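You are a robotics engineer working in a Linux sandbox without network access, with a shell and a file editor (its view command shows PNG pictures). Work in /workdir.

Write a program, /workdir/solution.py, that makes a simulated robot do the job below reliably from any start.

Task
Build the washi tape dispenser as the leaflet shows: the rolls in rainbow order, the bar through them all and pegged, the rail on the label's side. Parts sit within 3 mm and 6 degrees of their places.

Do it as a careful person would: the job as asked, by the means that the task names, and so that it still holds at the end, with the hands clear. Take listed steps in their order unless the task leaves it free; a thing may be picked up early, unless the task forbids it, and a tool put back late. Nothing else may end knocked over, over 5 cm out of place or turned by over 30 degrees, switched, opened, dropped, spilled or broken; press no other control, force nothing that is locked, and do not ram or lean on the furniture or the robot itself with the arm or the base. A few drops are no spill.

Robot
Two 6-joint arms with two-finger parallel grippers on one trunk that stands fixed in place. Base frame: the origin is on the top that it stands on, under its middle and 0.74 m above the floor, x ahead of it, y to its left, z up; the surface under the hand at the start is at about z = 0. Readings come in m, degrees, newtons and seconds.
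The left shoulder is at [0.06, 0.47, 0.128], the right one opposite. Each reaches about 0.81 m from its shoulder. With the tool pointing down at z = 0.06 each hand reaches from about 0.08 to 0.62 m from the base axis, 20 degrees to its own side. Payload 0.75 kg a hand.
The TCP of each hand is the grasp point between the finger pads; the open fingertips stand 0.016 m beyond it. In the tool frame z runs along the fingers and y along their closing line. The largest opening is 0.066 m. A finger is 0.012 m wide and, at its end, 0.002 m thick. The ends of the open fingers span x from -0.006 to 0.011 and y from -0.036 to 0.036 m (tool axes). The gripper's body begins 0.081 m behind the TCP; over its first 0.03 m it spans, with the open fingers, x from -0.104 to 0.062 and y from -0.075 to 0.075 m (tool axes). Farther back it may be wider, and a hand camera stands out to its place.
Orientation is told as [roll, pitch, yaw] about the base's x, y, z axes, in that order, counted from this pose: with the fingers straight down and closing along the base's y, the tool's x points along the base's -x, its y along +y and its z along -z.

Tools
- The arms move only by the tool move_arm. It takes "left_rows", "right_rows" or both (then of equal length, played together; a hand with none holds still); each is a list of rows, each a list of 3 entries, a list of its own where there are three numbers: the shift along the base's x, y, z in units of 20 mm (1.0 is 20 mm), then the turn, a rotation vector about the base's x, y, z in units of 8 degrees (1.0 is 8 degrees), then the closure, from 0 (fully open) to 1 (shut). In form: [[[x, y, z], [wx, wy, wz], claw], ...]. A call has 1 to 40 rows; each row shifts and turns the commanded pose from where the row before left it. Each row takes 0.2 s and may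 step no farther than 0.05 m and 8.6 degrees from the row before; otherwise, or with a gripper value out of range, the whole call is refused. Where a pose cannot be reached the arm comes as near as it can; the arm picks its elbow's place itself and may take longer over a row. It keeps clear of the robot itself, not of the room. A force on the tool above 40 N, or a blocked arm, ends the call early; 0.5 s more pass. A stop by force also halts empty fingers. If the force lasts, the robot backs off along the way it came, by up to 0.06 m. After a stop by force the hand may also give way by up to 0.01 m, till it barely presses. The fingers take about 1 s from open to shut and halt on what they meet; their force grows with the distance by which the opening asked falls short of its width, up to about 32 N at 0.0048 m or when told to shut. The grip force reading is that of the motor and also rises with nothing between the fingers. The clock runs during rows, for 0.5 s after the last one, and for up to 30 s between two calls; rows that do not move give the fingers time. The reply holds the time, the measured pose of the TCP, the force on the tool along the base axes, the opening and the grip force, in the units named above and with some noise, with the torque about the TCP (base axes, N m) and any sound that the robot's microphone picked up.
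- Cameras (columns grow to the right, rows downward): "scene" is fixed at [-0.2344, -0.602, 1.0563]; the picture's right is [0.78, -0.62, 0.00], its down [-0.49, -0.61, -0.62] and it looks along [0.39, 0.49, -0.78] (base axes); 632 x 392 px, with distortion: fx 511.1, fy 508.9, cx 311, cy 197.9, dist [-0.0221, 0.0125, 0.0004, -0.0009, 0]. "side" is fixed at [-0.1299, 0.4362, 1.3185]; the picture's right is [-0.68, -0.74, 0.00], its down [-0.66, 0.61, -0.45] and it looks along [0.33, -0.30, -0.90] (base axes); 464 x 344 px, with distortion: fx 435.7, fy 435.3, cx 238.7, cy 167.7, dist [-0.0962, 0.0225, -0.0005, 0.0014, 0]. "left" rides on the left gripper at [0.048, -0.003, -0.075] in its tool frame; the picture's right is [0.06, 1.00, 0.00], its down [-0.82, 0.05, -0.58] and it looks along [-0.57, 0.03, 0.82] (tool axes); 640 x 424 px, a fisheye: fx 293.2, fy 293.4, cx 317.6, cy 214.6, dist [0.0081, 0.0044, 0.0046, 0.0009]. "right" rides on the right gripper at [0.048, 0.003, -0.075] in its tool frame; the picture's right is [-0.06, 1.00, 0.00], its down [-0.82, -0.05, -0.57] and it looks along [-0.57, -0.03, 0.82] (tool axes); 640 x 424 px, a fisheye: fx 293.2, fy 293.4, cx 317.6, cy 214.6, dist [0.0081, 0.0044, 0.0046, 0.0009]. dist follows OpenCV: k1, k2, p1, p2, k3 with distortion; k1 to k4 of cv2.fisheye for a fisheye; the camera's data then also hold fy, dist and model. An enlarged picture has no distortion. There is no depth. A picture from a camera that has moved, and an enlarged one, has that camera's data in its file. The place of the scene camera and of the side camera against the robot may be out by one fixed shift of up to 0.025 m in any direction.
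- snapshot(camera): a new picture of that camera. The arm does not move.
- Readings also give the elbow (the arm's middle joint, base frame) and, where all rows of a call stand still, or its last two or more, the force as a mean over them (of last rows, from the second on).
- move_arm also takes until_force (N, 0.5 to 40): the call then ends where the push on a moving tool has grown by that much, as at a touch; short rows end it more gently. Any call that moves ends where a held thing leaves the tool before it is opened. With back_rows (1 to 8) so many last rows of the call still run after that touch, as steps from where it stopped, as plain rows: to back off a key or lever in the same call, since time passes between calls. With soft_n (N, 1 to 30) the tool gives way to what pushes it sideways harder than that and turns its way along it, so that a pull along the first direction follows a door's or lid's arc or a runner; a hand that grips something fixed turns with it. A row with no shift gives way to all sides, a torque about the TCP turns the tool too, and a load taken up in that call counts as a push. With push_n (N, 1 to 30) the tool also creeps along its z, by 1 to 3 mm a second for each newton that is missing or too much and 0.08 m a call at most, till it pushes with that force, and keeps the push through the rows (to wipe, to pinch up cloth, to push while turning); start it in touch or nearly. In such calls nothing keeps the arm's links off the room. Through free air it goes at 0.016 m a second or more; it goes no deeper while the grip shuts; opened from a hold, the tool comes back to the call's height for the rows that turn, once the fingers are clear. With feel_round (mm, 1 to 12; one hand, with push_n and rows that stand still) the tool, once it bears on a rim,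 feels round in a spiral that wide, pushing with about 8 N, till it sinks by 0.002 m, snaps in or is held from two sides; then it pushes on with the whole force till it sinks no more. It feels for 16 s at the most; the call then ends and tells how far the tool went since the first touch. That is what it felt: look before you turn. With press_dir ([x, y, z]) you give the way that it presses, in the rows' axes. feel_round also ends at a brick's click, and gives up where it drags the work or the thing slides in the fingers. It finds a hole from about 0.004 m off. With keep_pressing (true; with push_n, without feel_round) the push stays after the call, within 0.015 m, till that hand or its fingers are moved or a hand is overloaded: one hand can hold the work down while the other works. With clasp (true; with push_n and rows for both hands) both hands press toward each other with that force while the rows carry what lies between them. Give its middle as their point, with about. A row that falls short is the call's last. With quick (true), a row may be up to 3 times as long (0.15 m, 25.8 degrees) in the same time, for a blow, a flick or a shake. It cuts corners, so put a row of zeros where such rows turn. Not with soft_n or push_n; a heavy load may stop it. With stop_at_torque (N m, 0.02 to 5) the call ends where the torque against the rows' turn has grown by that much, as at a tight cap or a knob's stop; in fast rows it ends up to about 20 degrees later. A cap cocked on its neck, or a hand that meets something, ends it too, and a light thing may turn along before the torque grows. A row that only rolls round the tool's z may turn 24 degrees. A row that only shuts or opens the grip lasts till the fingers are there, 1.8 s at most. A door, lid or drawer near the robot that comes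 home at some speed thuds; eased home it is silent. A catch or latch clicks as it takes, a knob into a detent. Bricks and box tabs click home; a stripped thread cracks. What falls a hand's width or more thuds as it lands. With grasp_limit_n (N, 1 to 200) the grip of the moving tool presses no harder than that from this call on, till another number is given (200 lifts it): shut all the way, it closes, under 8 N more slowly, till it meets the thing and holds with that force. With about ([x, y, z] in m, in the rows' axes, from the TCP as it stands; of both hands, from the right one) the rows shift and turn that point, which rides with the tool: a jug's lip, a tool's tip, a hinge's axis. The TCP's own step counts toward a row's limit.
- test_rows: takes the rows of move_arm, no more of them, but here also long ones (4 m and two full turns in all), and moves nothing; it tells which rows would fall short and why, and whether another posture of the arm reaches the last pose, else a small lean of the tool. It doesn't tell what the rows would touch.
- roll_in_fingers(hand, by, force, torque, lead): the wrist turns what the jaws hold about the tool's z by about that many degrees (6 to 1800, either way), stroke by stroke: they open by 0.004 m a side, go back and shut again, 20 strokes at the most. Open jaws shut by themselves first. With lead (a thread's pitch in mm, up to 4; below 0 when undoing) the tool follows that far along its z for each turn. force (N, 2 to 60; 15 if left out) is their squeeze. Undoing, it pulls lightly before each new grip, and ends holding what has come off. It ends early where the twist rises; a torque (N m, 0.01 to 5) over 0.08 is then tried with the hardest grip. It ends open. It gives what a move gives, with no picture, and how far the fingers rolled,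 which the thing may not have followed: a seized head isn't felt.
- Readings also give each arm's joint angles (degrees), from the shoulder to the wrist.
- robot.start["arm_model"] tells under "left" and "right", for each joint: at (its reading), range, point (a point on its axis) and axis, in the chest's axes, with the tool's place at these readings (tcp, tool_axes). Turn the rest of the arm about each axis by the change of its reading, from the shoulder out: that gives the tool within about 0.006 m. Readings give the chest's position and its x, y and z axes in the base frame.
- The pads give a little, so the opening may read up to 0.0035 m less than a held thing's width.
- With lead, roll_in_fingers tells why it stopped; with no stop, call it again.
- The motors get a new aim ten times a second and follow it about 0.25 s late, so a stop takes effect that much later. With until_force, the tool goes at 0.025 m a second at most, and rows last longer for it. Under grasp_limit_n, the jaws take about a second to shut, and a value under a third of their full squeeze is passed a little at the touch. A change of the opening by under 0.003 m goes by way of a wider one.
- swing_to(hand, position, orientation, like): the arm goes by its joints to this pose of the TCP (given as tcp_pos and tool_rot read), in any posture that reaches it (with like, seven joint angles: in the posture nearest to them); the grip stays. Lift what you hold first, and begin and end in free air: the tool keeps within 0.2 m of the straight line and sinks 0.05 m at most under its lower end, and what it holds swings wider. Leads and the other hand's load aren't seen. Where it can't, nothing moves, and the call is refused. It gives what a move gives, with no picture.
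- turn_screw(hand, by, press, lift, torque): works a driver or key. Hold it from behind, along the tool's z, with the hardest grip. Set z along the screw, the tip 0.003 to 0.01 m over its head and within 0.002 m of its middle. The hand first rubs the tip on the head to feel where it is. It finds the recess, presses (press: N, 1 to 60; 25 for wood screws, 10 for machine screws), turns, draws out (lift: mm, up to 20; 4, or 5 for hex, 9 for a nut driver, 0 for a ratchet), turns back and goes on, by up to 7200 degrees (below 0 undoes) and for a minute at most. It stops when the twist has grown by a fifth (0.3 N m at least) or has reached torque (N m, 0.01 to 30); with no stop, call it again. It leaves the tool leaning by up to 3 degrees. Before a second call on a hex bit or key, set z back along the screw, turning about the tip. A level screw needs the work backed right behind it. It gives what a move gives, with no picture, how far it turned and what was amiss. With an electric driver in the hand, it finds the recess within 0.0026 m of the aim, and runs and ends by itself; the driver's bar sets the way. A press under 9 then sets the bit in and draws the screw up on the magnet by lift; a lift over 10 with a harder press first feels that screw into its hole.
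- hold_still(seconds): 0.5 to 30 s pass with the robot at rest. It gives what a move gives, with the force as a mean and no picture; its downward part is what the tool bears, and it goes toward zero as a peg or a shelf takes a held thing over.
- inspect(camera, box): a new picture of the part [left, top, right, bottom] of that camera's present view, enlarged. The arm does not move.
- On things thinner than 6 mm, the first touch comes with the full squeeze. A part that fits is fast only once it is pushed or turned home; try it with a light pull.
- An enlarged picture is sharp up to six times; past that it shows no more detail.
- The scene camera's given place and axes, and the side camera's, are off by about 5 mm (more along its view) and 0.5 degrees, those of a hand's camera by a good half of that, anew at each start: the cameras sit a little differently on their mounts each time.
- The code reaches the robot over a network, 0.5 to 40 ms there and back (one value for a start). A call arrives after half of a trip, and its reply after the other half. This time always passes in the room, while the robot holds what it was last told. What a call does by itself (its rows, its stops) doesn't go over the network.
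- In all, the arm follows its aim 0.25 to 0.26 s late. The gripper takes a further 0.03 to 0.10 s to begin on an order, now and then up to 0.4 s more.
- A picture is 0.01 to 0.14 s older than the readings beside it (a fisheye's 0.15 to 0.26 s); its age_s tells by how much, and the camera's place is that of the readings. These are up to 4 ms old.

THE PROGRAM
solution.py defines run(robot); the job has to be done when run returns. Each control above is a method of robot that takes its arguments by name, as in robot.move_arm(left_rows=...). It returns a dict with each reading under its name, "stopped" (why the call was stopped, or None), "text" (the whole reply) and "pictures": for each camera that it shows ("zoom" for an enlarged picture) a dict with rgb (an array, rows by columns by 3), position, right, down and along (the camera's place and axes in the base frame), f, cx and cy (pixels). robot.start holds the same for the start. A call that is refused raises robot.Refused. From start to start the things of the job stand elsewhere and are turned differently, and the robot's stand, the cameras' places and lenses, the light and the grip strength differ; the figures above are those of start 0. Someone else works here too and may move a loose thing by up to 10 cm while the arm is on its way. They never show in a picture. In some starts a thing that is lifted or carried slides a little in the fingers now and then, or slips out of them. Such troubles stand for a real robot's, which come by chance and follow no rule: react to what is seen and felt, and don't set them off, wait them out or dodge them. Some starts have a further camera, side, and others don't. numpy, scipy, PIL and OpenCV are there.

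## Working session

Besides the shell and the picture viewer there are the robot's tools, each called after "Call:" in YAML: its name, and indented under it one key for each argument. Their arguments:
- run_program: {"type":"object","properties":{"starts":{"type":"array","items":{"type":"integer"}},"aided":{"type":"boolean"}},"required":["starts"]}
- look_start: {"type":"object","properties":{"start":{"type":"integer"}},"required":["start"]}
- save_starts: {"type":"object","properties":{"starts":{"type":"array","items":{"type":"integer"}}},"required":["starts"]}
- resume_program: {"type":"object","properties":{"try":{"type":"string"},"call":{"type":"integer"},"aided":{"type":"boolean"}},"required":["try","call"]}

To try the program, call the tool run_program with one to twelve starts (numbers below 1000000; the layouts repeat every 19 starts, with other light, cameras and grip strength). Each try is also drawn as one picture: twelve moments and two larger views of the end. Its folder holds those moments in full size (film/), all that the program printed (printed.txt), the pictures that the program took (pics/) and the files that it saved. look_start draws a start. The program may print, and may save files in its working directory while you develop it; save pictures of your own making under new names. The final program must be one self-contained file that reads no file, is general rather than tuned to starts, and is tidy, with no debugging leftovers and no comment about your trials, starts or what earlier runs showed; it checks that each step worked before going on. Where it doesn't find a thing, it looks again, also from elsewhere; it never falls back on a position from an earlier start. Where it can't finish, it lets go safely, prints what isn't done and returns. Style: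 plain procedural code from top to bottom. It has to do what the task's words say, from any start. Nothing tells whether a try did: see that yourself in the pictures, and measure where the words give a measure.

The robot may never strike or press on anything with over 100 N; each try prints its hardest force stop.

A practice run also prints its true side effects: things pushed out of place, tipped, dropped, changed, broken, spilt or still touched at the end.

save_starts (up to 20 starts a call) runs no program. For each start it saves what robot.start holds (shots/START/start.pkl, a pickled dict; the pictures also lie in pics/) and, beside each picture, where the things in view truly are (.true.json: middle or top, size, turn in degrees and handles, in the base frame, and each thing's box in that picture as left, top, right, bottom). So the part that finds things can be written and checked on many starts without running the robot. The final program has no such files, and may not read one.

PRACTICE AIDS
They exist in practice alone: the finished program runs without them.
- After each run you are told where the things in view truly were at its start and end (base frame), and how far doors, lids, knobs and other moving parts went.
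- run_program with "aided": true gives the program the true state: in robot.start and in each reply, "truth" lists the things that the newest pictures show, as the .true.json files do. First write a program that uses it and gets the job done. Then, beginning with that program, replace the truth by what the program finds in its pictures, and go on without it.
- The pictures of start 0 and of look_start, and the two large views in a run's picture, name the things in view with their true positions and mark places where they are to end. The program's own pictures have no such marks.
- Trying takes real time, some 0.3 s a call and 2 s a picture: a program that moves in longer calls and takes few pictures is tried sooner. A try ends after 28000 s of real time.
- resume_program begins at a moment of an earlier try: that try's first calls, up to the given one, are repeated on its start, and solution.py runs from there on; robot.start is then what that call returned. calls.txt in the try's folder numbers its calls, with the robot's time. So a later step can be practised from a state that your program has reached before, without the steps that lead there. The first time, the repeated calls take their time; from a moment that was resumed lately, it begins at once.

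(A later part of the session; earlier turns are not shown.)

```bash
cd /workdir && cat src/a_geom.py src/b_parts.py src/c_arm.py
```

```text
import itertools
from types import SimpleNamespace as Record

import cv2
import numpy as np
from scipy.spatial import ConvexHull
from scipy.spatial.distance import cdist

DEG = np.pi / 180
X, Y, Z = np.eye(3)
FAR = 30.0


# ---------------------------------------------------------------- poses

def unit(v):
    return v / (np.linalg.norm(v, axis=-1, keepdims=True) + 1e-12)


def wrap(angle):
    return (angle + np.pi) % (2 * np.pi) - np.pi


def rotation(vector):
    return cv2.Rodrigues(np.array(vector, float))[0]


def rotvec(R):
    sine = 0.5 * np.array([R[2, 1] - R[1, 2], R[0, 2] - R[2, 0], R[1, 0] - R[0, 1]])
    angle = np.arctan2(np.linalg.norm(sine), 0.5 * (np.trace(R[:3, :3]) - 1))
    if angle > 3:
        return cv2.Rodrigues(np.ascontiguousarray(R[:3, :3]))[0].ravel()
    return unit(sine) * angle


def pose(R=np.eye(3), p=(0, 0, 0)):
    T = np.eye(4)
    T[:3, :3], T[:3, 3] = R, p
    return T


def shift(x=0.0, y=0.0, z=0.0):
    return pose(p=(x, y, z))


def turn(axis, degrees):
    return pose(rotation(axis * degrees * DEG))


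def inverse(T):
    return pose(T[:3, :3].T, -T[:3, :3].T @ T[:3, 3])


def apply(T, points):
    return np.asarray(points, float) @ T[:3, :3].T + T[:3, 3]


def nudge(step):
    """The pose of a small step: three shifts, then a rotation vector."""
    return pose(rotation(step[3:]), step[:3])


def step_of(T):
    return np.r_[T[:3, 3], rotvec(T)]


def adjoint(T):
    """Carries a small step from the frame T into the frame that T is given in."""
    R, A = T[:3, :3], np.zeros((6, 6))
    A[:3, :3] = A[3:, 3:] = R
    A[:3, 3:] = np.cross(T[:3, 3], R.T).T
    return A


def gap(A, B):
    """Distance in mm and angle in degrees between two poses."""
    return np.linalg.norm(A[:3, 3] - B[:3, 3]), np.linalg.norm(rotvec(A[:3, :3].T @ B[:3, :3])) / DEG


def spread(mm, degrees):
    """A covariance of a pose from its standard deviations."""
    return np.diag(np.r_[np.ones(3) * mm, np.ones(3) * degrees * DEG] ** 2)


# ---------------------------------------------------------------- solids and their edges

def block(x, y, z):
    return np.array(list(itertools.product(x, y, z)), float)


def circle(radius, z, corners=32, centre=(0, 0)):
    a = np.arange(corners) * 2 * np.pi / corners
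    return np.c_[centre[0] + radius * np.cos(a), centre[1] + radius * np.sin(a), np.full(corners, z)]


def turned(*rings, corners=32):
    """The corners of a round solid from its rings, each a radius and a height."""
    return np.vstack([circle(radius, z, corners) for radius, z in rings])


def edge_samples(a, b, normal_1, normal_2, pitch):
    """Rows of point, direction, the two face normals and the length that the point stands for."""
    length = np.linalg.norm(b - a)
    count = max(1, round(length / pitch))
    return [np.r_[a + (b - a) * (k + 0.5) / count, (b - a) / length, normal_1, normal_2, length / count]
            for k in range(count)]


def make_shape(solids, outlines=(), pitch=3.0):
    """A shape from the corners of convex solids and from closed outlines drawn on their faces."""
    planes, rows = [], []
    for corners in solids:
        hull = ConvexHull(corners)
        planes.append(np.unique(hull.equations.round(5) + 0.0, axis=0))
        for face, neighbours in enumerate(hull.neighbors):
            for k, other in enumerate(neighbours):
                n1, n2 = hull.equations[face, :3], hull.equations[other, :3]
                if other > face and n1 @ n2 < 0.9999:
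                    rows += edge_samples(*corners[np.delete(hull.simplices[face], k)], n1, n2, pitch)
    rows = np.array(rows)
    real = np.ones(len(rows), bool)
    for a, b in ((slice(6, 9), slice(9, 12)), (slice(9, 12), slice(6, 9))):
        inward = unit(rows[:, a] * np.sum(rows[:, a] * rows[:, b], 1, keepdims=True) - rows[:, b])
        beside = rows[:, :3] + 0.05 * rows[:, a] + 0.2 * inward
        for eq in planes:
            real &= (beside @ eq[:, :3].T + eq[:, 3]).max(1) > 0
    rows = list(rows[real])
    for corners, normal in outlines:
        corners = np.array(corners, float)
        for a, b in zip(corners, np.roll(corners, -1, 0)):
            inward = unit(np.cross(normal, b - a))
            rows += edge_samples(a, b, normal, inward * np.sign(inward @ (corners.mean(0) - a)), pitch)
    corners, rows = np.vstack(solids), np.array(rows)
    low, high = corners.min(0), corners.max(0)
    return Record(solids=solids, outlines=outlines, planes=planes, edges=rows, points=np.vstack([corners, rows[:, :3]]),
                  low=low, high=high, middle=(low + high) / 2,
                  radius=np.linalg.norm(corners - (low + high) / 2, axis=1).max())


def hidden_by(shape, eye, points, pad=-0.05):
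    """Which of the lines from the eye to the points pass through the shape (all in its frame)."""
    hidden = np.zeros(len(points), bool)
    rays = points - eye
    for eq in shape.planes:
        start = eq[:, :3] @ eye + eq[:, 3] - pad
        slope = rays @ eq[:, :3].T + 1e-12
        at = -start / slope
        enter = np.where(slope < 0, at, 0).max(1).clip(0)
        leave = np.where(slope > 0, at, 1).min(1).clip(max=1)
        hidden |= enter < leave
    return hidden


def distance_to(shape, points, limit):
    """A lower bound of the distance from a shape to the nearest of the points; below 0 inside."""
    points = points[np.all((points > shape.low - limit) & (points < shape.high + limit), 1)]
    if not len(points):
        return limit
    return min(limit, *((eq[:, :3] @ points.T + eq[:, 3:]).max(0).min() for eq in shape.planes))


def lowest(bodies):
    return min((shape.points @ T[2, :3]).min() + T[2, 3] for shape, T in bodies)


def clearance(first, second, room=FAR):
    """The room between two lists of (shape, pose), up to a limit; below 0 if they meet."""
    for (a, A), (b, B) in itertools.product(first, second):
        if room > 0 and np.linalg.norm(apply(A, a.middle) - apply(B, b.middle)) < a.radius + b.radius + room:
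            T = inverse(B) @ A
            room = distance_to(a, apply(inverse(T), b.points), distance_to(b, apply(T, a.points), room))
    return room


# ---------------------------------------------------------------- the things of the job (mm)

RAINBOW = ('red', 'orange', 'yellow', 'green', 'blue', 'violet')
BOTH = (-1, 1)
HALF_TURNS = [turn(axis, 180) for axis in (X, Y, Z)]

POCKET_PITCH, CHEEK_X, HOLE_X = 19.15, 66.2, 79.2
BASE = make_shape(
    [block((-85, 85), (-39.8, 39.8), (7.4, 8))]
    + [block((-59, 59), (17.6 * s, 39.8 * s), (8, 19)) for s in BOTH]
    + [block((a * s, b * s), (-39.8, 39.8), (8, 23)) for s in BOTH for a, b in ((59, 61.7), (70.7, 85))]
    + [block((61.7 * s, 70.7 * s), (30.6 * t, 39.8 * t), (8, 23)) for s in BOTH for t in BOTH]
    + [np.vstack([block((-1.45, 1.45), (-14, 14), (8, 25.5)), block((-0.4, 0.4), (-14, 14), [29])])
       + X * k * POCKET_PITCH for k in range(-3, 4)])
CHEEK = make_shape(
    [block((-4, 4), (-30, 30), (-28.4, 20.8))] + [block((-4, 4), y, (20.8, 28.9)) for y in ((-30, -25.3), (-20, 30))],
    [(block([4 * s], (-7, 7), (-3.7, 6.4))[[0, 1, 3, 2]], X * s) for s in BOTH], pitch=2)
ROLL = make_shape([turned((21, -7.5), (21, 7.5), corners=48)], [(circle(16, 7.5 * s), Z * s) for s in BOTH])
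BAR = make_shape([np.vstack([block((-86, 86), (-6, 6), (-4, 4)), block((-91, 91), (-4, 4), (-2, 2))])],
                 [(circle(3.1, 4 * t, 16, (HOLE_X * s, 0)), Z * t) for s in BOTH for t in BOTH], pitch=2)
PEG = make_shape([turned((6.5, 0), (6.5, 11), (4.5, 13), corners=24),
                  turned((2.5, 0), (2.5, -10), (1, -14), corners=24)], pitch=1.5)
RAIL = make_shape([block((-80, 80), (-2, 2), (-6, 10))]
                  + [block(x, (-2, 2), (-10, -6)) for x in ((-80, -71), (-61.7, 61.7), (71, 80))])
BAR_REST = make_shape([block((-70, 70), (-45, 45), (0, 6))]
                      + [block((40 * s, 50 * s), y, (6, top)) for s in BOTH
                         for y, top in (((-39, -12), 14), ((16, 23.7), 12), ((28.3, 36), 12))])
PARTS_HOLDER = make_shape([block((-105, 105), (-35, 35), (0, 6))]
                          + [block(x, (-35, 35), (6, 22)) for x in ((-105, -80), (-70, -25), (-15, 105))])
ROLL_HOLDER = make_shape([block((-150, 150), (15 * s, 29 * s), (7, 14)) for s in BOTH], pitch=5)
LEAFLET = make_shape([np.vstack([block((-210, 210), (-96, 96), [0]), block((-210, 210), [0], [265])])], pitch=10)
WALL = make_shape([block((690, 800), (-900, 900), (0, 900))], pitch=900)

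# Each material's colour as ln(R/G), ln(B/G) and ln(G), less the table's: the means, then the deviations.
MATERIALS = {
    'table': ((0, 0, -0.15), (0.04, 0.045, 0.4)),
    'black': ((0.13, 0.15, -1.5), (0.07, 0.08, 0.5)),
    'white': ((0.17, 0.13, 0.3), (0.06, 0.06, 0.35)),
    'dark wood': ((0.44, -0.08, -0.98), (0.13, 0.12, 0.42)),
    'light wood': ((0.32, -0.18, 0.05), (0.07, 0.08, 0.4)),
    'brass': ((0.37, -0.65, -0.15), (0.12, 0.3, 0.5)),
    'red': ((0.94, 0.01, -0.6), (0.18, 0.1, 0.45)),
    'orange': ((0.6, -0.54, -0.15), (0.11, 0.19, 0.42)),
    'yellow': ((0.3, -0.66, 0.13), (0.06, 0.2, 0.42)),
    'green': ((-0.23, -0.32, -0.08), (0.12, 0.11, 0.45)),
    'blue': ((-0.19, 0.52, -0.3), (0.17, 0.15, 0.45)),
    'violet': ((0.44, 0.6, -0.52), (0.1, 0.17, 0.45)),
}


def make_kind(shape, material, rests, grips=(), same=(), twins=(), yaws=180, polished=False, home=None):
    """rests: how it may lie, as (pose, doubt in height, doubt in tilt); same, twins: turns that leave it quite
    or nearly alike; yaws: the turn about the vertical after which it looks alike; home: its holder."""
    grips = [grip for grip in grips if clearance(fingers_at(grip.T, grip.width + 3), [(shape, shift())], 1) > 0.8]
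    return Record(shape=shape, material=material, rests=rests, grips=grips, same=[shift(), *same], twins=twins,
                  yaws=yaws, polished=polished, home=home)


def grips_round(axis, point, width, short, cost=0.0, spins=(0,)):
    """Tool poses that close along an axis through a point, from all sides; the pads stay short of the point."""
    across = pose(np.c_[np.roll(axis, -1), axis, np.roll(axis, 1)], point)
    return [Record(T=turn(Z, spin) @ across @ turn(Y, side) @ turn(Z, flip) @ shift(z=-short) @ inverse(PADS),
                   width=width, cost=cost) for spin in spins for side in range(0, 360, 15) for flip in (0, 180)]


def kinds_of_things():
    over, flat, spins = turn(Y, 90), [(shift(), 0.1, 0.1)], range(0, 180, 15)
    all_round = [turn(Z, a) for a in range(0, 360, 15)]
    kinds = {'base': make_kind(BASE, 'dark wood', flat, grips_round(X, (0, 0, 23), 41.2, 0))}
    roll = make_kind(
        ROLL, None, [(shift(z=27) @ over, 4, 2), (shift(z=14), 8, 3)]
        + [(shift(z=27) @ turn(Y, 35 * s), 8, 20) for s in BOTH],
        grips_round(Y, (0, 0, 0), 42, 0, 0, spins) + grips_round(Y, (0, 0, 0), 42, 3.5, 3, spins)
        + grips_round(Z, (0, 0, 0), 15, 19.5, 3),
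        same=all_round[1:] + [T @ HALF_TURNS[0] for T in all_round], home='roll holder')
    kinds |= {colour + ' roll': Record(**vars(roll) | {'material': colour}) for colour in RAINBOW}
    kinds['roll holder'] = make_kind(ROLL_HOLDER, 'light wood', flat)
    kinds['bar'] = make_kind(
        BAR, 'light wood', [(T, 0.3, 0.3) for T in (shift(z=18), shift(z=4), shift(z=6) @ turn(X, 90))],
        [grip for x in (-83, -30, 30, 83) for grip in grips_round(Y, (x, 0, 0), 12, 0)]
        + grips_round(Y, (0, 0, 0), 12, 3) + grips_round(Z, (0, 0, 0), 8, 2, 1), same=HALF_TURNS, home='bar rest')
    kinds['first cheek'] = kinds['second cheek'] = make_kind(
        CHEEK, 'light wood', [(shift(z=35), 1, 1), (shift(z=4) @ over, 1, 1)],
        grips_round(X, (0, 0, 0), 8, 18) + grips_round(Y, (0, 0, 0), 60, 3, 4) + grips_round(Z, (0, 0, 0), 58, 3, 3),
        twins=[turn(X, a) @ turn(Z, b) for a in (0, 90, 180, 270) for b in (0, 180)][1:], home='parts holder')
    kinds['parts holder'] = make_kind(PARTS_HOLDER, 'dark wood', flat, twins=HALF_TURNS[2:])
    kinds['bar rest'] = make_kind(BAR_REST, 'dark wood', flat, twins=HALF_TURNS[2:])
    kinds['rail'] = make_kind(
        RAIL, 'white', [(shift(z=16), 0.3, 1), (shift(z=2) @ turn(X, 90), 1, 1)],
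        [grip for x in (-25, 25) for grip in grips_round(Y, (x, 0, 0), 4, 1) + grips_round(Z, (x, 0, 0), 20, 4.5, 3)],
        same=HALF_TURNS[2:], twins=HALF_TURNS[:1], polished=True, home='bar rest')
    kinds['first peg'] = kinds['second peg'] = make_kind(
        PEG, 'brass', [(T, 0.5, 3) for T in (shift(z=6.5) @ over, shift(z=13) @ turn(Y, 180), shift(z=14))],
        grips_round(Y, (0, 0, 6.5), 13, 3.5, 0, spins) + grips_round(Y, (0, 0, -9), 5, 2.5, 1, spins),
        same=all_round[1:], yaws=360)
    return kinds


# ---------------------------------------------------------------- the arms

UPPER_ARM, FOREARM, HAND = np.hypot(300, 60), 300.0, 199.8
JOINT_LOW = np.array([-170, -85, 14, -150, 15, -166]) * DEG
JOINT_HIGH = np.array([170, 78, 160, 150, 121, 166]) * DEG
OPENING, FINGERTIP = 66.0, 16.0

PADS = shift(x=3.2, z=10)
FINGERS = {s: make_shape([np.vstack([block((-1.4, 8.6), (0, 1.55 * s), [FINGERTIP]),
                                     block((-23, 20.7), (5.9 * s, 27.8 * s), [-44]),
                                     block((-23, 21), (6.5 * s, 28 * s), [-54]),
                                     block((-16, 16), (6.5 * s, 28 * s), [-81])])], pitch=2) for s in BOTH}
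PALM = make_shape([block((-24, 24), (-75, 75), (-112, -81)), block((20, 63), (-18, 18), (-100, -68)),
                   block((-112, -20), (-25, 25), (-160, -102)), block((-40, 32), (-36, 36), (-235, -100))], pitch=8)
FOREARM_TUBE = make_shape([block((-30, 30), (-30, 30), (-FOREARM, 0))], pitch=15)
MAST = make_shape([turned((48, 0), (48, 40), corners=12), turned((35, 40), (35, 700), corners=12)], pitch=10)
SHOULDER = make_shape([turned((100, 0), (100, 12), corners=12), turned((70, 12), (70, 170), corners=12)], pitch=10)


def forward(arm, q):
    """The tool's pose at these joint angles, and the step in its own frame that each joint gives it."""
    waist = rotation(Z * q[0])
    elbow = arm.shoulder + UPPER_ARM * waist @ rotation(Y * q[1])[:, 2]
    forearm = waist @ rotation(Y * (q[1] + q[2])) @ rotation(Z * q[3])
    wrist = elbow + FOREARM * forearm[:, 2]
    R = forearm @ rotation(Y * q[4]) @ rotation(Z * q[5])
    tcp = wrist + HAND * R[:, 2]
    axes = np.array([Z, waist[:, 1], waist[:, 1], forearm[:, 2], forearm[:, 1], R[:, 2]])
    levers = tcp - np.array([arm.shoulder, arm.shoulder, elbow, wrist, wrist, wrist])
    return pose(R, tcp), np.c_[np.cross(axes, levers) @ R, axes @ R].T


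def joints_for(arm, T):
    """The joint angles, elbow up, for one tool pose or a stack of them."""
    wrist = T[..., :3, 3] - HAND * T[..., :3, 2] - arm.shoulder
    waist, out = np.arctan2(wrist[..., 1], wrist[..., 0]), np.hypot(wrist[..., 0], wrist[..., 1])
    span = out ** 2 + wrist[..., 2] ** 2
    elbow = np.arccos(np.clip((span - UPPER_ARM ** 2 - FOREARM ** 2) / (2 * UPPER_ARM * FOREARM), -1, 1))
    lift = np.arctan2(out, wrist[..., 2]) - np.arctan2(FOREARM * np.sin(elbow), UPPER_ARM + FOREARM * np.cos(elbow))
    c, s, C, S = (f(a)[..., None] for a in (waist, lift + elbow) for f in (np.cos, np.sin))
    ahead, y = c * T[..., 0, :3] + s * T[..., 1, :3], c * T[..., 1, :3] - s * T[..., 0, :3]
    x, z = C * ahead - S * T[..., 2, :3], S * ahead + C * T[..., 2, :3]
    return np.stack([waist, lift, elbow, np.arctan2(y[..., 2], x[..., 2]), np.arccos(np.clip(z[..., 2], -1, 1)),
                     np.arctan2(z[..., 1], -z[..., 0])], -1)


def joint_room(q):
    """Degrees to the nearest joint limit."""
    return np.minimum(q - JOINT_LOW, JOINT_HIGH - q).min(-1) / DEG


def fingers_at(T, width):
    return [(FINGERS[s], T @ shift(y=s * width / 2)) for s in BOTH]


def hand_at(T, width):
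    return fingers_at(T, width) + [(PALM, T)]


def opening_for(grip):
    return min(OPENING, grip.width + 13)


def read_pose(reading, side):
    roll, pitch, yaw = reading[side + '_tool_rot']
    return (shift(*np.multiply(reading[side + '_tcp_pos'], 1000))
            @ turn(Z, yaw) @ turn(Y, pitch) @ turn(X, roll) @ turn(Y, 180))


def camera_pose(picture):
    u, _, v = np.linalg.svd(np.c_[picture['right'], picture['down'], picture['along']])
    return pose(u @ v, np.multiply(picture['position'], 1000))
```

```bash
cd /workdir && cat src/d_belief.py src/e_vision.py
```

```text
# ---------------------------------------------------------------- where things are: one Kalman filter
# Its state holds each arm's joint offsets, the bend of each hand, each camera's seat and each thing's pose
# in its parent, which is the room, a hand or the base.

BEND = spread(1.0, 0.4)


def add_frame(job, cov, **fields):
    size = len(job.cov)
    job.cov = np.pad(job.cov, (0, 6))
    job.cov[size:, size:] = cov
    job.frames.append(Record(at=slice(size, size + 6), **fields))
    return job.frames[-1]


def make_job(robot):
    start = robot.start
    job = Record(robot=robot, reading=start, cov=np.zeros((0, 0)), frames=[], arms=[], things={},
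                 palette=make_palette(), fixtures={'mast': (MAST, shift())})
    for side in ('left', 'right'):
        shoulder = 1000 * np.add(start['arm_model'][side]['point'][1], start['chest position'])
        T = read_pose(start, side)
        arm = add_frame(job, np.diag(np.array([1.2, 1.2, 1.2, 2.5, 2.5, 2.5]) * DEG) ** 2, side=side, parent=None,
                        shoulder=shoulder, offset=np.zeros(6), width=OPENING, claw=0.0, aim=T, sag=np.zeros(6),
                        lens=start['pictures'][side], table=None, held=None, grip=None, way_out=None,
                        number=len(job.arms))
        arm.q = joints_for(arm, T)
        arm.tool = add_frame(job, BEND, parent=arm, T=shift())
        arm.camera = add_frame(job, spread(3, 0.25), parent=arm.tool, T=inverse(T) @ camera_pose(arm.lens))
        job.arms.append(arm)
        job.fixtures[side] = (SHOULDER, shift(*shoulder[:2]))
    for name, kind in kinds_of_things().items():
        job.things[name] = add_frame(job, 0, name=name, parent=None, T=shift(), found=False, known=False,
                                     **vars(kind))
    return job


def is_arm(frame):
    return hasattr(frame, 'offset')


def other_arm(job, arm):
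    return job.arms[1 - arm.number]


def found_things(job):
    return [thing for thing in job.things.values() if thing.found]


def world(frame):
    if frame is None:
        return shift()
    return forward(frame, frame.q + frame.offset)[0] if is_arm(frame) else world(frame.parent) @ frame.T


def sensitivity(job, frame):
    """How the filter's state moves a frame, as a step in the frame's own axes."""
    G = np.zeros((6, len(job.cov)))
    if is_arm(frame):
        G[:, frame.at] = forward(frame, frame.q + frame.offset)[1]
    elif frame is not None:
        G = adjoint(inverse(frame.T)) @ sensitivity(job, frame.parent)
        if frame.at is not None:
            G[:, frame.at] += np.eye(6)
    return G


def relative(job, frame, origin):
    """A frame's pose as seen from another, and how the state moves it there."""
    T = inverse(world(origin)) @ world(frame)
    return T, sensitivity(job, frame) - adjoint(inverse(T)) @ sensitivity(job, origin)


def set_joints(job, arm, q):
    """Takes new joint readings; the hand's bend is forgotten as the posture changes."""
    keep = np.exp(-0.004 - np.linalg.norm(q - arm.q) / (60 * DEG))
    at, arm.q = arm.tool.at, q
    arm.tool.T = nudge(keep * step_of(arm.tool.T))
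    job.cov[at] *= keep
    job.cov[:, at] *= keep
    job.cov[at, at] += (1 - keep ** 2) * BEND


def doubt_in(axes, frame, mm, degrees):
    """A covariance given about some axes of the room, as one of the frame's own step."""
    A = adjoint(inverse(world(frame)) @ axes)
    return A @ spread(np.array(mm), np.array(degrees)) @ A.T


def level_doubt(frame, mm, degrees):
    return doubt_in(shift(*world(frame)[:3, 3]), frame, mm, degrees)


def put_frame(job, frame, parent, T):
    """Sets a frame anew at a pose in the room, with no doubt yet."""
    frame.parent, frame.T = parent, inverse(world(parent)) @ T
    job.cov[frame.at] = job.cov[:, frame.at] = 0


def attach(job, frame, parent):
    """Lets a frame ride with a new parent, or stand in the room; what is known of its pose stays."""
    A = np.eye(len(job.cov))
    frame.T, A[frame.at] = relative(job, frame, parent)
    frame.parent, job.cov = parent, A @ job.cov @ A.T


def loosen(job, frame, cov):
    job.cov[frame.at, frame.at] += cov


def absorb(job, H, fit):
    """Corrects the state by a measurement in information form."""
    across = job.cov @ H.T
    gain = across @ np.linalg.inv(fit.information @ H @ across + np.eye(6))
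    step = gain @ fit.pull
    job.cov -= gain @ fit.information @ across.T
    job.cov = (job.cov + job.cov.T) / 2
    for frame in job.frames:
        if is_arm(frame):
            frame.offset = frame.offset + step[frame.at]
        else:
            frame.T = frame.T @ nudge(step[frame.at])


def saved_belief(job):
    return job.cov.copy(), [dict(vars(frame)) for frame in job.frames]


def restore_belief(job, saved):
    job.cov = saved[0].copy()
    for frame, fields in zip(job.frames, saved[1]):
        vars(frame).update(fields)


# ---------------------------------------------------------------- pictures and colours

TONE_LOW, TONE_STEP, TONE_COUNT = np.array([-1.0, -1.8, -2.8]), np.array([0.025, 0.025, 0.2]), (104, 120, 20)


def make_palette():
    """For each material, a table of how likely each tone is to be of it."""
    tones = TONE_LOW + TONE_STEP * (np.indices(TONE_COUNT).reshape(3, -1).T + 0.5)
    density = {name: (1 + np.sum(((tones - mean) / deviation) ** 2, 1) / 8) ** -5.5 / np.prod(deviation)
               for name, (mean, deviation) in MATERIALS.items()}
    total = sum(density.values()) + 0.3
    alike = {'brass': density['yellow'] + 0.8 * density['orange'], 'yellow': density['brass'],
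             'orange': 0.8 * density['brass']}
    return {name: (density[name] / (total - alike.get(name, 0))).astype(np.float32) for name in density}


def tones_of(rgb):
    light = np.log(rgb + np.float32(6))
    return np.stack([light[..., 0] - light[..., 1], light[..., 2] - light[..., 1], light[..., 1]], -1)


def table_tone(views):
    """The tone of the green table top in one camera's views, which sets that camera's white balance."""
    tones = np.vstack([tones_of(view.rgb[::6, ::6]).reshape(-1, 3) for view in views])
    tones = tones[(tones[:, 2] > 4) & (tones[:, 0] + tones[:, 1] < -0.2) & (tones[:, 0] < 0.05)]
    middle = np.median(tones, 0)
    for reach in (0.12, 0.08, 0.05):
        middle = np.median(tones[np.linalg.norm(tones[:, :2] - middle[:2], axis=1) < reach], 0)
    return middle


def make_view(job, arm, picture):
    return Record(arm=arm, rgb=cv2.GaussianBlur(np.float32(picture['rgb']), (0, 0), 0.7), f=picture['f'],
                  centre=np.array([picture['cx'], picture['cy']]), joints=[each.q for each in job.arms], cells=None)


def likeness(job, view, material):
    """How likely each pixel is to show the material."""
    if view.cells is None:
        cells = (tones_of(cv2.GaussianBlur(view.rgb, (0, 0), 0.8)) - view.arm.table - TONE_LOW) / TONE_STEP
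        view.cells = np.ravel_multi_index(tuple(np.moveaxis(cells.astype(int), -1, 0)), TONE_COUNT, mode='clip')
    return job.palette[material][view.cells]


def project(view, points):
    return view.centre + view.f * points[..., :2] / np.maximum(points[..., 2:], 1)


def in_frame(view, points, border=0):
    pixels = project(view, points)
    return (points[..., 2] > 10) & np.all((pixels > border) & (pixels < np.array(view.rgb.shape[1::-1]) - 1 - border), -1)


def sample(image, pixels):
    pixels = np.float32(pixels)
    return cv2.remap(image, pixels[..., 0], pixels[..., 1], cv2.INTER_LINEAR, borderMode=cv2.BORDER_REPLICATE)


def blockers_of(job, view, thing):
    """All that may hide a thing, as (shape, pose in the camera, margin)."""
    to_camera = inverse(world(view.arm.camera))
    blockers = [(each.shape, to_camera @ world(each), 0.5) for each in found_things(job) if each is not thing]
    blockers += [(shape, to_camera @ T, 8) for shape, T in job.fixtures.values()]
    for arm in job.arms:
        tool, margin = to_camera @ world(arm.tool), 0.5 if arm is view.arm else 2.5
        blockers += [(shape, T, margin) for shape, T in fingers_at(tool, arm.width)]
        if arm is not view.arm:
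            blockers.append((PALM, tool, 8))
    return blockers


def unblocked(points, blockers):
    """Which points, given in the camera's frame, it can see."""
    free = np.ones(len(points), bool)
    rays = unit(points)
    for shape, T, margin in blockers:
        middle = apply(T, shape.middle)
        near = free & (middle @ middle - np.maximum(rays @ middle, 0) ** 2 < (shape.radius + margin) ** 2)
        if near.any():
            back = inverse(T)
            free[near] = ~hidden_by(shape, back[:3, 3], apply(back, points[near]), margin)
    return free


# ---------------------------------------------------------------- fitting a shape's edges to a picture

def visible_edges(view, thing, T, blockers):
    """The edge points that show at the pose T in the camera: their pixels, outward normals and how a step of
    the pose moves them. Of polished steel only the upward face shows, for the others mirror what is near."""
    rows, eye = thing.shape.edges, inverse(T)[:3, 3]
    fronts = [np.sum((eye - rows[:, :3]) * rows[:, k:k + 3], 1) > 0 for k in (6, 9)]
    if thing.polished:
        up = (world(view.arm.camera) @ T)[2, :3]
        fronts = [front & (rows[:, k:k + 3] @ up > 0.6) for front, k in zip(fronts, (6, 9))]
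    outline = fronts[0] != fronts[1]
    points = apply(T, rows[:, :3])
    shown = (outline | fronts[0] & (np.sum(rows[:, 6:9] * rows[:, 9:12], 1) < 0.6)) & in_frame(view, points, 4)
    shown[shown] = ~hidden_by(thing.shape, eye, rows[shown, :3])
    shown[shown] = unblocked(points[shown], blockers)
    rows, points = rows[shown], points[shown]
    pixels = project(view, points)
    along = unit(project(view, points + 0.1 * rows[:, 3:6] @ T[:3, :3].T) - pixels)
    normals = np.c_[along[:, 1], -along[:, 0]]
    front, back = (np.where(fronts[k][shown, None], rows[:, 6:9], rows[:, 9:12]) for k in (0, 1))
    outward = unit(back - front * np.sum(front * back, 1, keepdims=True))
    normals[np.sum((project(view, points + 0.1 * outward @ T[:3, :3].T) - pixels) * normals, 1) < 0] *= -1
    scale = view.f / points[:, 2]
    slope = scale[:, None] * np.c_[normals, -np.sum(normals * points[:, :2], 1) / points[:, 2]] @ T[:3, :3]
    length = rows[:, 12] * np.linalg.norm(np.cross(rows[:, 3:6], unit(eye - rows[:, :3])), axis=1)
    return Record(pixels=pixels, normals=normals, along=along, outline=outline[shown], scale=scale, length=length,
                  J=np.c_[slope, np.cross(rows[:, :3], slope)])


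def edge_matches(view, edges, reach, like):
    """For each edge point the best four steps in the picture along its normal: their offsets and weights."""
    offsets = np.arange(-reach - 3, reach + 4.0)
    pixels = edges.pixels[:, None] + edges.normals[:, None] * offsets[:, None]
    profile = np.sqrt(sum(sample(view.rgb, pixels + k * edges.along[:, None]) for k in (-1.5, 0, 1.5)) / 3 + 10)
    change = profile[:, 2:] - profile[:, :-2]
    grey = change.mean(2)
    steep = np.sqrt(grey ** 2 + 3 * np.sum((change - grey[..., None]) ** 2, 2))
    before, here, after = steep[:, 1:-3], steep[:, 2:-2], steep[:, 3:-1]
    at = offsets[3:-3] + np.clip(0.5 * (before - after) / np.minimum(before - 2 * here + after, -1e-6), -0.5, 0.5)
    own = sample(like, pixels)
    inside, outside = own[:, :-6], own[:, 6:]
    weight = ((here >= before) & (here > after)) * np.clip((here - 0.1) / 0.4, 0, 1)
    weight *= np.where(edges.outline[:, None], (0.1 + 0.9 * inside) * (1 - 0.65 * outside),
                       0.3 * np.minimum(inside, outside))
    best = np.argsort(-weight, 1)[:, :4]
    return np.take_along_axis(at, best, 1), np.take_along_axis(weight, best, 1)


def best_start(edges, at, weight, cov, blur):
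    """Of many steps drawn from the prior, the one that puts most edge points near a match."""
    draws = np.random.default_rng(0).normal(size=(1500, 6)) * np.linspace(0, 1.7, 1500)[:, None] ** 0.5
    steps = draws @ np.linalg.cholesky(cov).T
    some = slice(None, None, len(at) // 120 + 1)
    miss = np.float32(at[some] - (steps @ edges.J[some].T)[..., None]) / np.float32(blur)
    votes = (np.float32(weight[some]) / (1 + miss ** 2)).max(2) @ edges.length[some] / edges.length[some].sum()
    return steps[np.argmax(votes - 0.002 * np.sum(draws ** 2, 1))]


def fit_edges(job, view, thing, prior, cov, blockers):
    """Fits a thing's pose in the camera to the picture, from coarse to fine. None if too little of it shows."""
    like, T = likeness(job, view, thing.material), prior
    cov = cov + spread(0.02, 0.02)
    firmness, reach = np.linalg.inv(cov), None
    for stage in range(6):
        edges = visible_edges(view, thing, T, blockers)
        if edges.length[edges.outline].sum() < 12:
            return None
        widest = 3 * np.sqrt(np.sum(edges.J @ cov * edges.J, 1).max())
        reach = int(np.clip(widest, 5, 80)) if stage == 0 else max(reach // 3, 3)
        at, weight = edge_matches(view, edges, reach, like)
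        noise = np.hypot(0.5, 0.12 * edges.scale)
        step = best_start(edges, at, weight, cov, reach / 8) if stage == 0 and reach > 6 else np.zeros(6)
        gone = step_of(inverse(prior) @ T)
        for blur in np.geomspace(reach / 4, reach / 12, 6):
            sigma = np.hypot(noise, blur)[:, None]
            miss = at - (edges.J @ step)[:, None]
            share = weight * np.exp(-0.5 * (miss / sigma) ** 2)
            share /= share.sum(1, keepdims=True) + 0.06
            trust = share * (edges.length / 4)[:, None] / np.minimum(sigma, 3) ** 2
            information = (edges.J.T * trust.sum(1)) @ edges.J
            pull = edges.J.T @ np.sum(trust * miss, 1) + information @ (gone + step)
            step = np.linalg.solve(information + firmness, pull) - gone
        T = prior @ nudge(gone + step)
        if reach == 3:
            break
    rim, met = edges.length * edges.outline, share.sum(1)
    inside, outside = sample(like, edges.pixels[:, None] + edges.normals[:, None] * np.array([[-2.5], [3]])).T
    return Record(T=T, information=information, pull=pull, length=rim.sum(), support=rim @ met / rim.sum(),
                  colour=rim @ inside / rim.sum(), contrast=rim @ (inside - outside) / rim.sum(),
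                  evidence=edges.length @ (met - 0.5) + rim @ (inside - 0.5))
```

```bash
cd /workdir && cat src/f_find.py src/g_motion.py
```

```text
# ---------------------------------------------------------------- following and finding things

def take_view(job, arm, half=0.55, middle=None):
    """An enlarged picture from a hand's camera; half is half its side, in tangents from its middle."""
    lens = arm.lens
    x, y = (0, -1) if middle is None else middle
    rays = np.array([[[x - half, max(y, half - 0.88)], [x + half, max(y, half - 0.88)]]], float)
    K = np.array([[lens['f'], 0, lens['cx']], [0, lens['fy'], lens['cy']], [0, 0, 1]])
    ends = cv2.fisheye.distortPoints(rays, K, np.array(lens['dist'], float))[0]
    box = [ends[0, 0], ends[:, 1].mean() - 10, ends[1, 0], ends[:, 1].mean() + 10]
    reply = job.robot.inspect(camera=arm.side, box=[round(value) for value in box])
    return make_view(job, arm, reply['pictures']['zoom'])


def recall(job, view):
    for arm, q in zip(job.arms, view.joints):
        set_joints(job, arm, q)


def is_good(fit):
    return fit is not None and fit.support > 0.55 and fit.colour > (0.25 if fit.support > 0.72 else 0.45)


def slacks_of(job, thing):
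    """How far a thing may have shifted unseen: as a rule, and at the worst."""
    for arm in job.arms:
        if thing.parent is arm.tool:
            pads = world(arm.tool) @ PADS
            return (doubt_in(pads, thing, (0.4, 0.05, 0.4), (0.3, 0.8, 0.2)),
                    doubt_in(pads, thing, (4, 0.3, 4), (2, 9, 2)))
    if thing.parent is not None:
        return (level_doubt(thing, 0.05, 0.1),)
    return (level_doubt(thing, (0.2, 0.2, 0.02), (0.02, 0.02, 0.12)),
            level_doubt(thing, (5, 5, 0.1), (0.1, 0.1, np.degrees(4 / thing.shape.radius))))


def track(job, view, thing):
    """Corrects a thing's pose from a view if it fits well. Returns the fit, or None if the view can't tell."""
    T, H = relative(job, thing, view.arm.camera)
    if not in_frame(view, apply(T, thing.shape.points)).any():
        return None
    blockers, best = blockers_of(job, view, thing), None
    for slack in slacks_of(job, thing):
        fit = fit_edges(job, view, thing, T, H @ job.cov @ H.T + slack, blockers)
        if fit is None or fit.length < 0.8 * thing.shape.radius:
            break
        fit.slack = slack
        if best is None or fit.evidence > best.evidence + 0.12 * best.length and fit.support > 0.7:
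            best = fit
        if is_good(fit) and fit.support > 0.85 or fit.length < 2 * thing.shape.radius:
            break
    if is_good(best):
        loosen(job, thing, best.slack)
        absorb(job, H, best)
        return best
    return best if best is not None and best.length > 2 * thing.shape.radius else None


def seat_camera(job, view):
    """Learns how a camera sits on its hand from the fingertips in its picture."""
    shape = make_shape([apply(T, finger.solids[0]) for finger, T in fingers_at(shift(), view.arm.width)], pitch=1)
    shape.edges = shape.edges[shape.edges[:, 2] > -25]
    T, H = relative(job, view.arm.tool, view.arm.camera)
    fit = fit_edges(job, view, Record(shape=shape, material='black', polished=False), T, H @ job.cov @ H.T, [])
    if fit is not None and fit.support > 0.7:
        absorb(job, H, fit)
        return True
    return False


def rival_fits(job, view, thing):
    """Fits of a thing as it is believed to lie and turned in each way that looks nearly the same."""
    T, H = relative(job, thing, view.arm.camera)
    cov, blockers = H @ job.cov @ H.T + spread(0.3, 0.2), blockers_of(job, view, thing)
    return [fit_edges(job, view, thing, T @ twin, adjoint(inverse(twin)) @ cov @ adjoint(inverse(twin)).T, blockers)
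            for twin in [shift(), *thing.twins]]


def turn_over(job, thing, twin):
    """Renames a thing's axes without changing what is known of its pose."""
    A = adjoint(inverse(twin))
    thing.T = thing.T @ twin
    job.cov[thing.at] = A @ job.cov[thing.at]
    job.cov[:, thing.at] = job.cov[:, thing.at] @ A.T


def choose_twin(job, views, thing):
    """Settles which way round a nearly symmetric thing lies. Returns the lead of the winner, in mm of edge."""
    votes = np.r_[8.0 * thing.polished, np.zeros(len(thing.twins))]
    for view in views if thing.twins else []:
        recall(job, view)
        if is_good(track(job, view, thing)):
            fits = rival_fits(job, view, thing)
            if all(fits):
                votes += [fit.evidence for fit in fits]
    turn_over(job, thing, [shift(), *thing.twins][np.argmax(votes)])
    return np.ptp(np.sort(votes)[-2:])


MAP_CELL, MAP_CORNER, MAP_SIZE = 1.5, np.array([-120.0, -690.0]), (534, 830)


def on_table(view, image, beyond):
    """An image of a view thrown onto the table top, as a map."""
    T = inverse(world(view.arm.camera)) @ shift(*MAP_CORNER)
    K = np.array([[view.f, 0, view.centre[0]], [0, view.f, view.centre[1]], [0, 0, 1]])
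    warp = K @ T[:3, [0, 1, 3]] * [MAP_CELL, MAP_CELL, 1]
    flat = cv2.warpPerspective(image, warp, MAP_SIZE, flags=cv2.INTER_LINEAR | cv2.WARP_INVERSE_MAP, borderValue=beyond)
    depth = warp[2, 0] * np.arange(MAP_SIZE[0]) + warp[2, 1] * np.arange(MAP_SIZE[1])[:, None] + warp[2, 2]
    return np.where((depth > 0) & (depth < 600), flat, np.float32(beyond))


def covered_by(view, bodies, margin):
    """The pixels of a view that a list of (shape, pose in the room) covers."""
    mask, to_camera = np.zeros(view.rgb.shape[:2], np.uint8), inverse(world(view.arm.camera))
    for shape, T in bodies:
        for corners in shape.solids:
            points = apply(to_camera @ T, corners)
            front, back = points[points[:, 2] > 5], points[points[:, 2] <= 5, None]
            if len(front):
                cuts = front + (back - front) * (front[:, 2:] - 5) / (front[:, 2:] - back[..., 2:])
                pixels = project(view, np.vstack([front, *cuts]))
                cv2.fillConvexPoly(mask, cv2.convexHull(pixels.round().astype(np.int32)), 1)
    return cv2.dilate(mask, np.ones((2 * margin + 1,) * 2)) > 0


def stencil(thing, T, eye):
    """A thing's shadow on the table from the eye, as a filter for the map: its area counts, a rim round it
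    counts against. Also gives where the filter's corner lies."""
    solids = [apply(T, corners) for corners in thing.shape.solids]
    if thing.polished:
        top = max(corners[:, 2].max() for corners in solids)
        solids = [np.vstack(solids)[np.vstack(solids)[:, 2] > top - 1]]
    holes = [apply(T, corners) for corners, normal in thing.shape.outlines
             if T[:3, :3] @ normal @ (eye - apply(T, corners[0])) > 0]
    shadows = [(eye + (corners - eye) * eye[2] / (eye[2] - corners[:, 2:]))[:, :2] for corners in solids + holes]
    rim = 3 + int(thing.shape.radius / 30)
    corner = np.vstack(shadows).min(0) - rim * MAP_CELL
    mask = np.zeros(((np.vstack(shadows).max(0) - corner) / MAP_CELL + rim + 2).astype(int)[::-1], np.float32)
    for k, shadow in enumerate(shadows):
        cells = ((shadow - corner) / MAP_CELL).round().astype(np.int32)
        cv2.fillConvexPoly(mask, cv2.convexHull(cells), int(k < len(solids)))
    ring = cv2.dilate(mask, np.ones((2 * rim + 1,) * 2)) - cv2.dilate(mask, np.ones((3, 3)))
    return mask / mask.sum() - ring / ring.sum(), corner


def best_place(flat, box, thing, T, eye):
    """Slides a thing over a box (left, top, width, height) of a map. Returns the best score and that pose."""
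    weights, corner = stencil(thing, T, eye)
    size = np.array(weights.shape[::-1])
    extra = np.maximum(size - box[2:], size // 4) + 2
    window = cv2.getRectSubPix(flat, tuple((box[2:] + 2 * extra).tolist()), tuple((box[:2] + (box[2:] - 1) / 2).tolist()))
    _, score, _, at = cv2.minMaxLoc(cv2.matchTemplate(window, weights, cv2.TM_CCORR))
    moved = MAP_CORNER + MAP_CELL * (box[:2] - extra + at) - corner
    return score, shift(*moved * (1 - apply(T, thing.shape.middle)[2] / eye[2])) @ T


def guesses(job, view, thing):
    """Where a view has patches of the thing's colour and outline that no known thing accounts for."""
    mix_ups = [{thing.material}, {'brass', 'yellow'}, {'brass', 'orange'}]
    own, others = likeness(job, view, thing.material), [each for each in found_things(job) if each is not thing]
    alike = [(each.shape, world(each)) for each in others if {each.material, thing.material} in mix_ups]
    for arm in job.arms:
        alike += fingers_at(world(arm.tool), arm.width) + [(PALM, world(arm.tool))] * (arm is not view.arm)
    hidden = covered_by(view, alike, 3) | covered_by(view, job.fixtures.values(), 20 if thing.polished else 5)
    own = np.where(hidden, np.float32(0), own)
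    hidden |= covered_by(view, [(each.shape, world(each)) for each in others], 0)
    flat, eye = on_table(view, np.maximum(own, np.float32(0.35) * hidden), 0.35), world(view.arm.camera)[:3, 3]
    patches = cv2.morphologyEx(np.uint8(flat > 0.55), cv2.MORPH_CLOSE, np.ones((5, 5)))
    _, _, boxes, middles = cv2.connectedComponentsWithStats(patches)
    least = 0.2 * np.prod(np.sort(thing.shape.high - thing.shape.low)[[0, 2]]) / MAP_CELL ** 2
    for k in 1 + np.argsort(-boxes[1:, 4])[:4]:
        for rest in thing.rests if boxes[k, 4] > least else []:
            spot = MAP_CORNER + MAP_CELL * middles[k]
            spot += (eye[:2] - spot) * apply(rest[0], thing.shape.middle)[2] / eye[2]
            tries = [best_place(flat, boxes[k, :4], thing, shift(*spot) @ turn(Z, yaw) @ rest[0], eye)
                     for yaw in np.arange(0, thing.yaws, np.clip(400 / thing.shape.radius, 4, 20))]
            score, T = max(tries, key=lambda each: each[0])
            yield Record(score=score, T=T, view=view, rest=rest)


def assume(job, views, thing, guess):
    """Enters a thing where a guess has it and fits it to all views. Returns how well they bear it out."""
    recall(job, guess.view)
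    put_frame(job, thing, None, guess.T)
    _, height, tilt = guess.rest
    loosen(job, thing, level_doubt(thing, (0, 0, height), (tilt, tilt, 0)))
    T, H = relative(job, thing, guess.view.arm.camera)
    toward, ranging = unit(inverse(T)[:3, 3]), np.eye(6)
    ranging[:3, :3] = np.outer(toward, guess.T[2, :3]) / (toward @ guess.T[2, :3])
    cov = (ranging @ H @ job.cov @ H.T @ ranging.T
           + level_doubt(thing, (3, 3, 0), (0, 0, np.clip(500 / thing.shape.radius, 4, 20))))
    fit = fit_edges(job, guess.view, thing, T, cov, blockers_of(job, guess.view, thing))
    if not is_good(fit) or fit.length < 2 * thing.shape.radius or fit.colour < 0.45 or fit.contrast < 0.1:
        return 0
    loosen(job, thing, level_doubt(thing, (60, 60, 0), (0, 0, 20)))
    absorb(job, H, fit)
    evidence = fit.evidence
    for view in sorted(views, key=lambda view: (view.arm is not guess.view.arm,
                                                np.abs(np.subtract(view.joints, guess.view.joints)).sum())):
        recall(job, view)
        fit = track(job, view, thing) if view is not guess.view else None
        evidence += fit.evidence if fit else 0
    double = any(each.shape is thing.shape and gap(world(each), world(thing))[0] < 0.5 * thing.shape.radius
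                 for each in found_things(job))
    return 0 if double else evidence


def find(job, views, thing):
    """Looks for a thing in some views and enters it into the filter. True if it was found."""
    tries = []
    for view in views:
        recall(job, view)
        tries += [guess for guess in guesses(job, view, thing) if guess.score > 0.35]
    before = best = saved_belief(job)
    most, holder = thing.shape.radius, job.things.get(thing.home)
    for guess in sorted(tries, key=lambda guess: -guess.score)[:3 + 2 * len(thing.rests)]:
        evidence = assume(job, views, thing, guess) * (1 - 0.003 * guess.rest[2])
        if holder and (not holder.found or gap(guess.T, world(holder))[0] < holder.shape.radius):
            evidence *= 1.7 if guess.rest is thing.rests[0] else 1.35
        if evidence > most:
            most, best = evidence, saved_belief(job)
        restore_belief(job, before)
    restore_belief(job, best)
    thing.found = best is not before
    if thing.found:
        thing.known = thing.shape is ROLL and abs(world(thing)[2, 2]) < 0.1
        choose_twin(job, views, thing)
    take_reading(job, job.reading)
    return thing.found


def find_leaflet(job, views):
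    """The leaflet stands where no view shows the table."""
    table = 0
    for view in views:
        recall(job, view)
        table = np.maximum(table, on_table(view, cv2.blur(likeness(job, view, 'table'), (5, 5)), 0))
    leaflet, far_side = Record(shape=LEAFLET, polished=False), np.array([320, 60, 214, 700])
    _, T = max((best_place(1 - table, far_side, leaflet, turn(Z, yaw), 1e6 * Z) for yaw in range(-126, -50, 4)),
               key=lambda each: each[0])
    job.fixtures['leaflet'] = (LEAFLET, T)
    take_reading(job, job.reading)


# ---------------------------------------------------------------- moving the arms

FRICTION = np.array([0.03, 0.55, 0.45, 0.15, 0.2, 0.05]) * DEG


class Setback(Exception):
    """A step went wrong; the part in question is taken up anew."""


def take_reading(job, reading):
    job.reading = reading
    for arm in job.arms:
        set_joints(job, arm, joints_for(arm, read_pose(reading, arm.side)))
        arm.width = 1000 * reading[arm.side + '_gripper_width']


def rows_to(arm, aims):
    """The rows that take an arm's command through these poses."""
    rows = []
    for aim in aims:
        move, spin = aim[:3, 3] - arm.aim[:3, 3], rotvec(aim[:3, :3] @ arm.aim[:3, :3].T) / DEG
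        count = int(max(np.linalg.norm(move) / 49, np.linalg.norm(spin) / 8.5)) + 1
        rows += [[(move / 20 / count).tolist(), (spin / 8 / count).tolist(), arm.claw]] * count
        arm.aim = aim
    return rows


def play(job, *moves, **options):
    """Plays each (arm, aims) together and returns why the robot stopped, if it did."""
    rows = [rows_to(arm, aims) for arm, aims in moves]
    count = max(map(len, rows))
    rows = {arm.side + '_rows': own + rows_to(arm, [arm.aim] * (count - len(own))) for (arm, _), own in zip(moves, rows)}
    for first in range(0, count, 40):
        take_reading(job, job.robot.move_arm(**{key: own[first:first + 40] for key, own in rows.items()}, **options))
        if job.reading['stopped']:
            for arm, _ in moves:
                arm.aim = read_pose(job.reading, arm.side)
            break
    return job.reading['stopped']


def joints_to(arm, T):
    """The joint readings at which the tool truly has the pose T."""
    return joints_for(arm, T @ inverse(arm.tool.T)) - arm.offset


def follow(job, *moves, free=True):
    """Moves each (arm, joint path), leading every joint by its friction. In free air the sag is learnt."""
    leads = [FRICTION * np.clip(np.diff([arm.q, *path], axis=0) / (0.03 * DEG), -1, 1) for arm, path in moves]
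    aims = [[forward(arm, q + arm.sag)[0] for q in path + lead] for (arm, path), lead in zip(moves, leads)]
    stopped = play(job, *((arm, own + own[-1:]) for (arm, _), own in zip(moves, aims)))
    if stopped:
        raise Setback(f'the move was stopped: {stopped}')
    for arm, path in moves:
        if np.abs(path[-1] - arm.q).max() > 8 * DEG:
            raise Setback(f'the {arm.side} arm fell short of its aim')
        if free:
            arm.sag = np.clip(arm.sag + 0.7 * (path[-1] - arm.q), -4 * DEG, 4 * DEG)


def joint_line(arm, start, end, mm=40, degrees=7.5):
    """Joint angles on the straight way between two postures, in steps of the tool no larger than given."""
    poses = [forward(arm, q)[0] for q in np.linspace(start, end, 7)]
    steps = np.array([gap(A, B) for A, B in zip(poses, poses[1:])]) / (mm, degrees)
    return list(np.linspace(start, end, int(6 * steps.max()) + 2)[1:])


def slide(job, arm, goal, mm=12, free=True):
    """Moves the tool straight to a pose, by so many mm a row."""
    start = world(arm.tool)
    step = step_of(inverse(start) @ goal)
    count = int(max(np.linalg.norm(step[:3]) / mm, np.linalg.norm(step[3:]) / (5 * DEG))) + 1
    path = [joints_to(arm, start @ nudge(step * (k + 1) / count)) for k in range(count)]
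    follow(job, (arm, np.clip(path, JOINT_LOW - 3 * DEG, JOINT_HIGH + 3 * DEG)), free=free)


def settle(job, arm, goal, point, mm, degrees, tries=7):
    """Brings the tool to a pose within these errors at a point of the room, about the room's axes.
    Joints stick and jump, so each try moves as few of them as will do. Says whether any try was needed."""
    lever = apply(inverse(goal), point)
    allowed = np.r_[np.ones(3) * mm, np.ones(3) * degrees * DEG]
    for attempt in range(tries):
        T = world(arm.tool)
        error = np.r_[point - apply(T, lever), rotvec(goal[:3, :3] @ T[:3, :3].T)] / allowed
        if np.abs(error).max() < 1 + 0.12 * attempt:
            return attempt > 0
        J = adjoint(shift(*-apply(T, lever)) @ T) @ forward(arm, arm.q + arm.offset)[1] / allowed[:, None]
        uses = np.array(list(itertools.product((0, 1), repeat=6)))
        steps = np.linalg.pinv(J * uses[:, None], 1e-6) @ error * uses
        step = steps[np.argmin(np.sum((error - steps @ J.T) ** 2, 1) + uses @ [0.1, 0.4, 0.6, 0.3, 0.2, 0.15]
                               + np.sum((steps / (3 * DEG)) ** 2, 1))]
        slack = arm.q + arm.sag - np.array([0, 0.25 * DEG, 0, 0, 0, 0])
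        wanted = arm.q + step
        stopped = play(job, (arm, [forward(arm, q)[0] for q in (slack, wanted + arm.sag + FRICTION * np.sign(step))]))
        if stopped:
            raise Setback(f'the move was stopped: {stopped}')
        arm.sag = np.clip(arm.sag + 0.8 * (wanted - arm.q), -4 * DEG, 4 * DEG)
    return True


def set_fingers(job, arm, width, **options):
    arm.claw = float(np.clip(1 - width / OPENING, 0, 1))
    play(job, (arm, [arm.aim] * 2), **options)


def tool_looking(arm, eye, target, ahead):
    """The tool pose whose camera looks from eye at target, clear of the fingers, which lie toward ahead."""
    sight = unit(np.subtract(target, eye))
    right = unit(np.cross(ahead, sight))
    return pose(np.c_[right, np.cross(sight, right), sight], eye) @ turn(X, -25) @ inverse(arm.camera.T)


def home_joints(arm):
    return joints_for(arm, shift(260, arm.shoulder[1], 230) @ turn(Y, 180))
```

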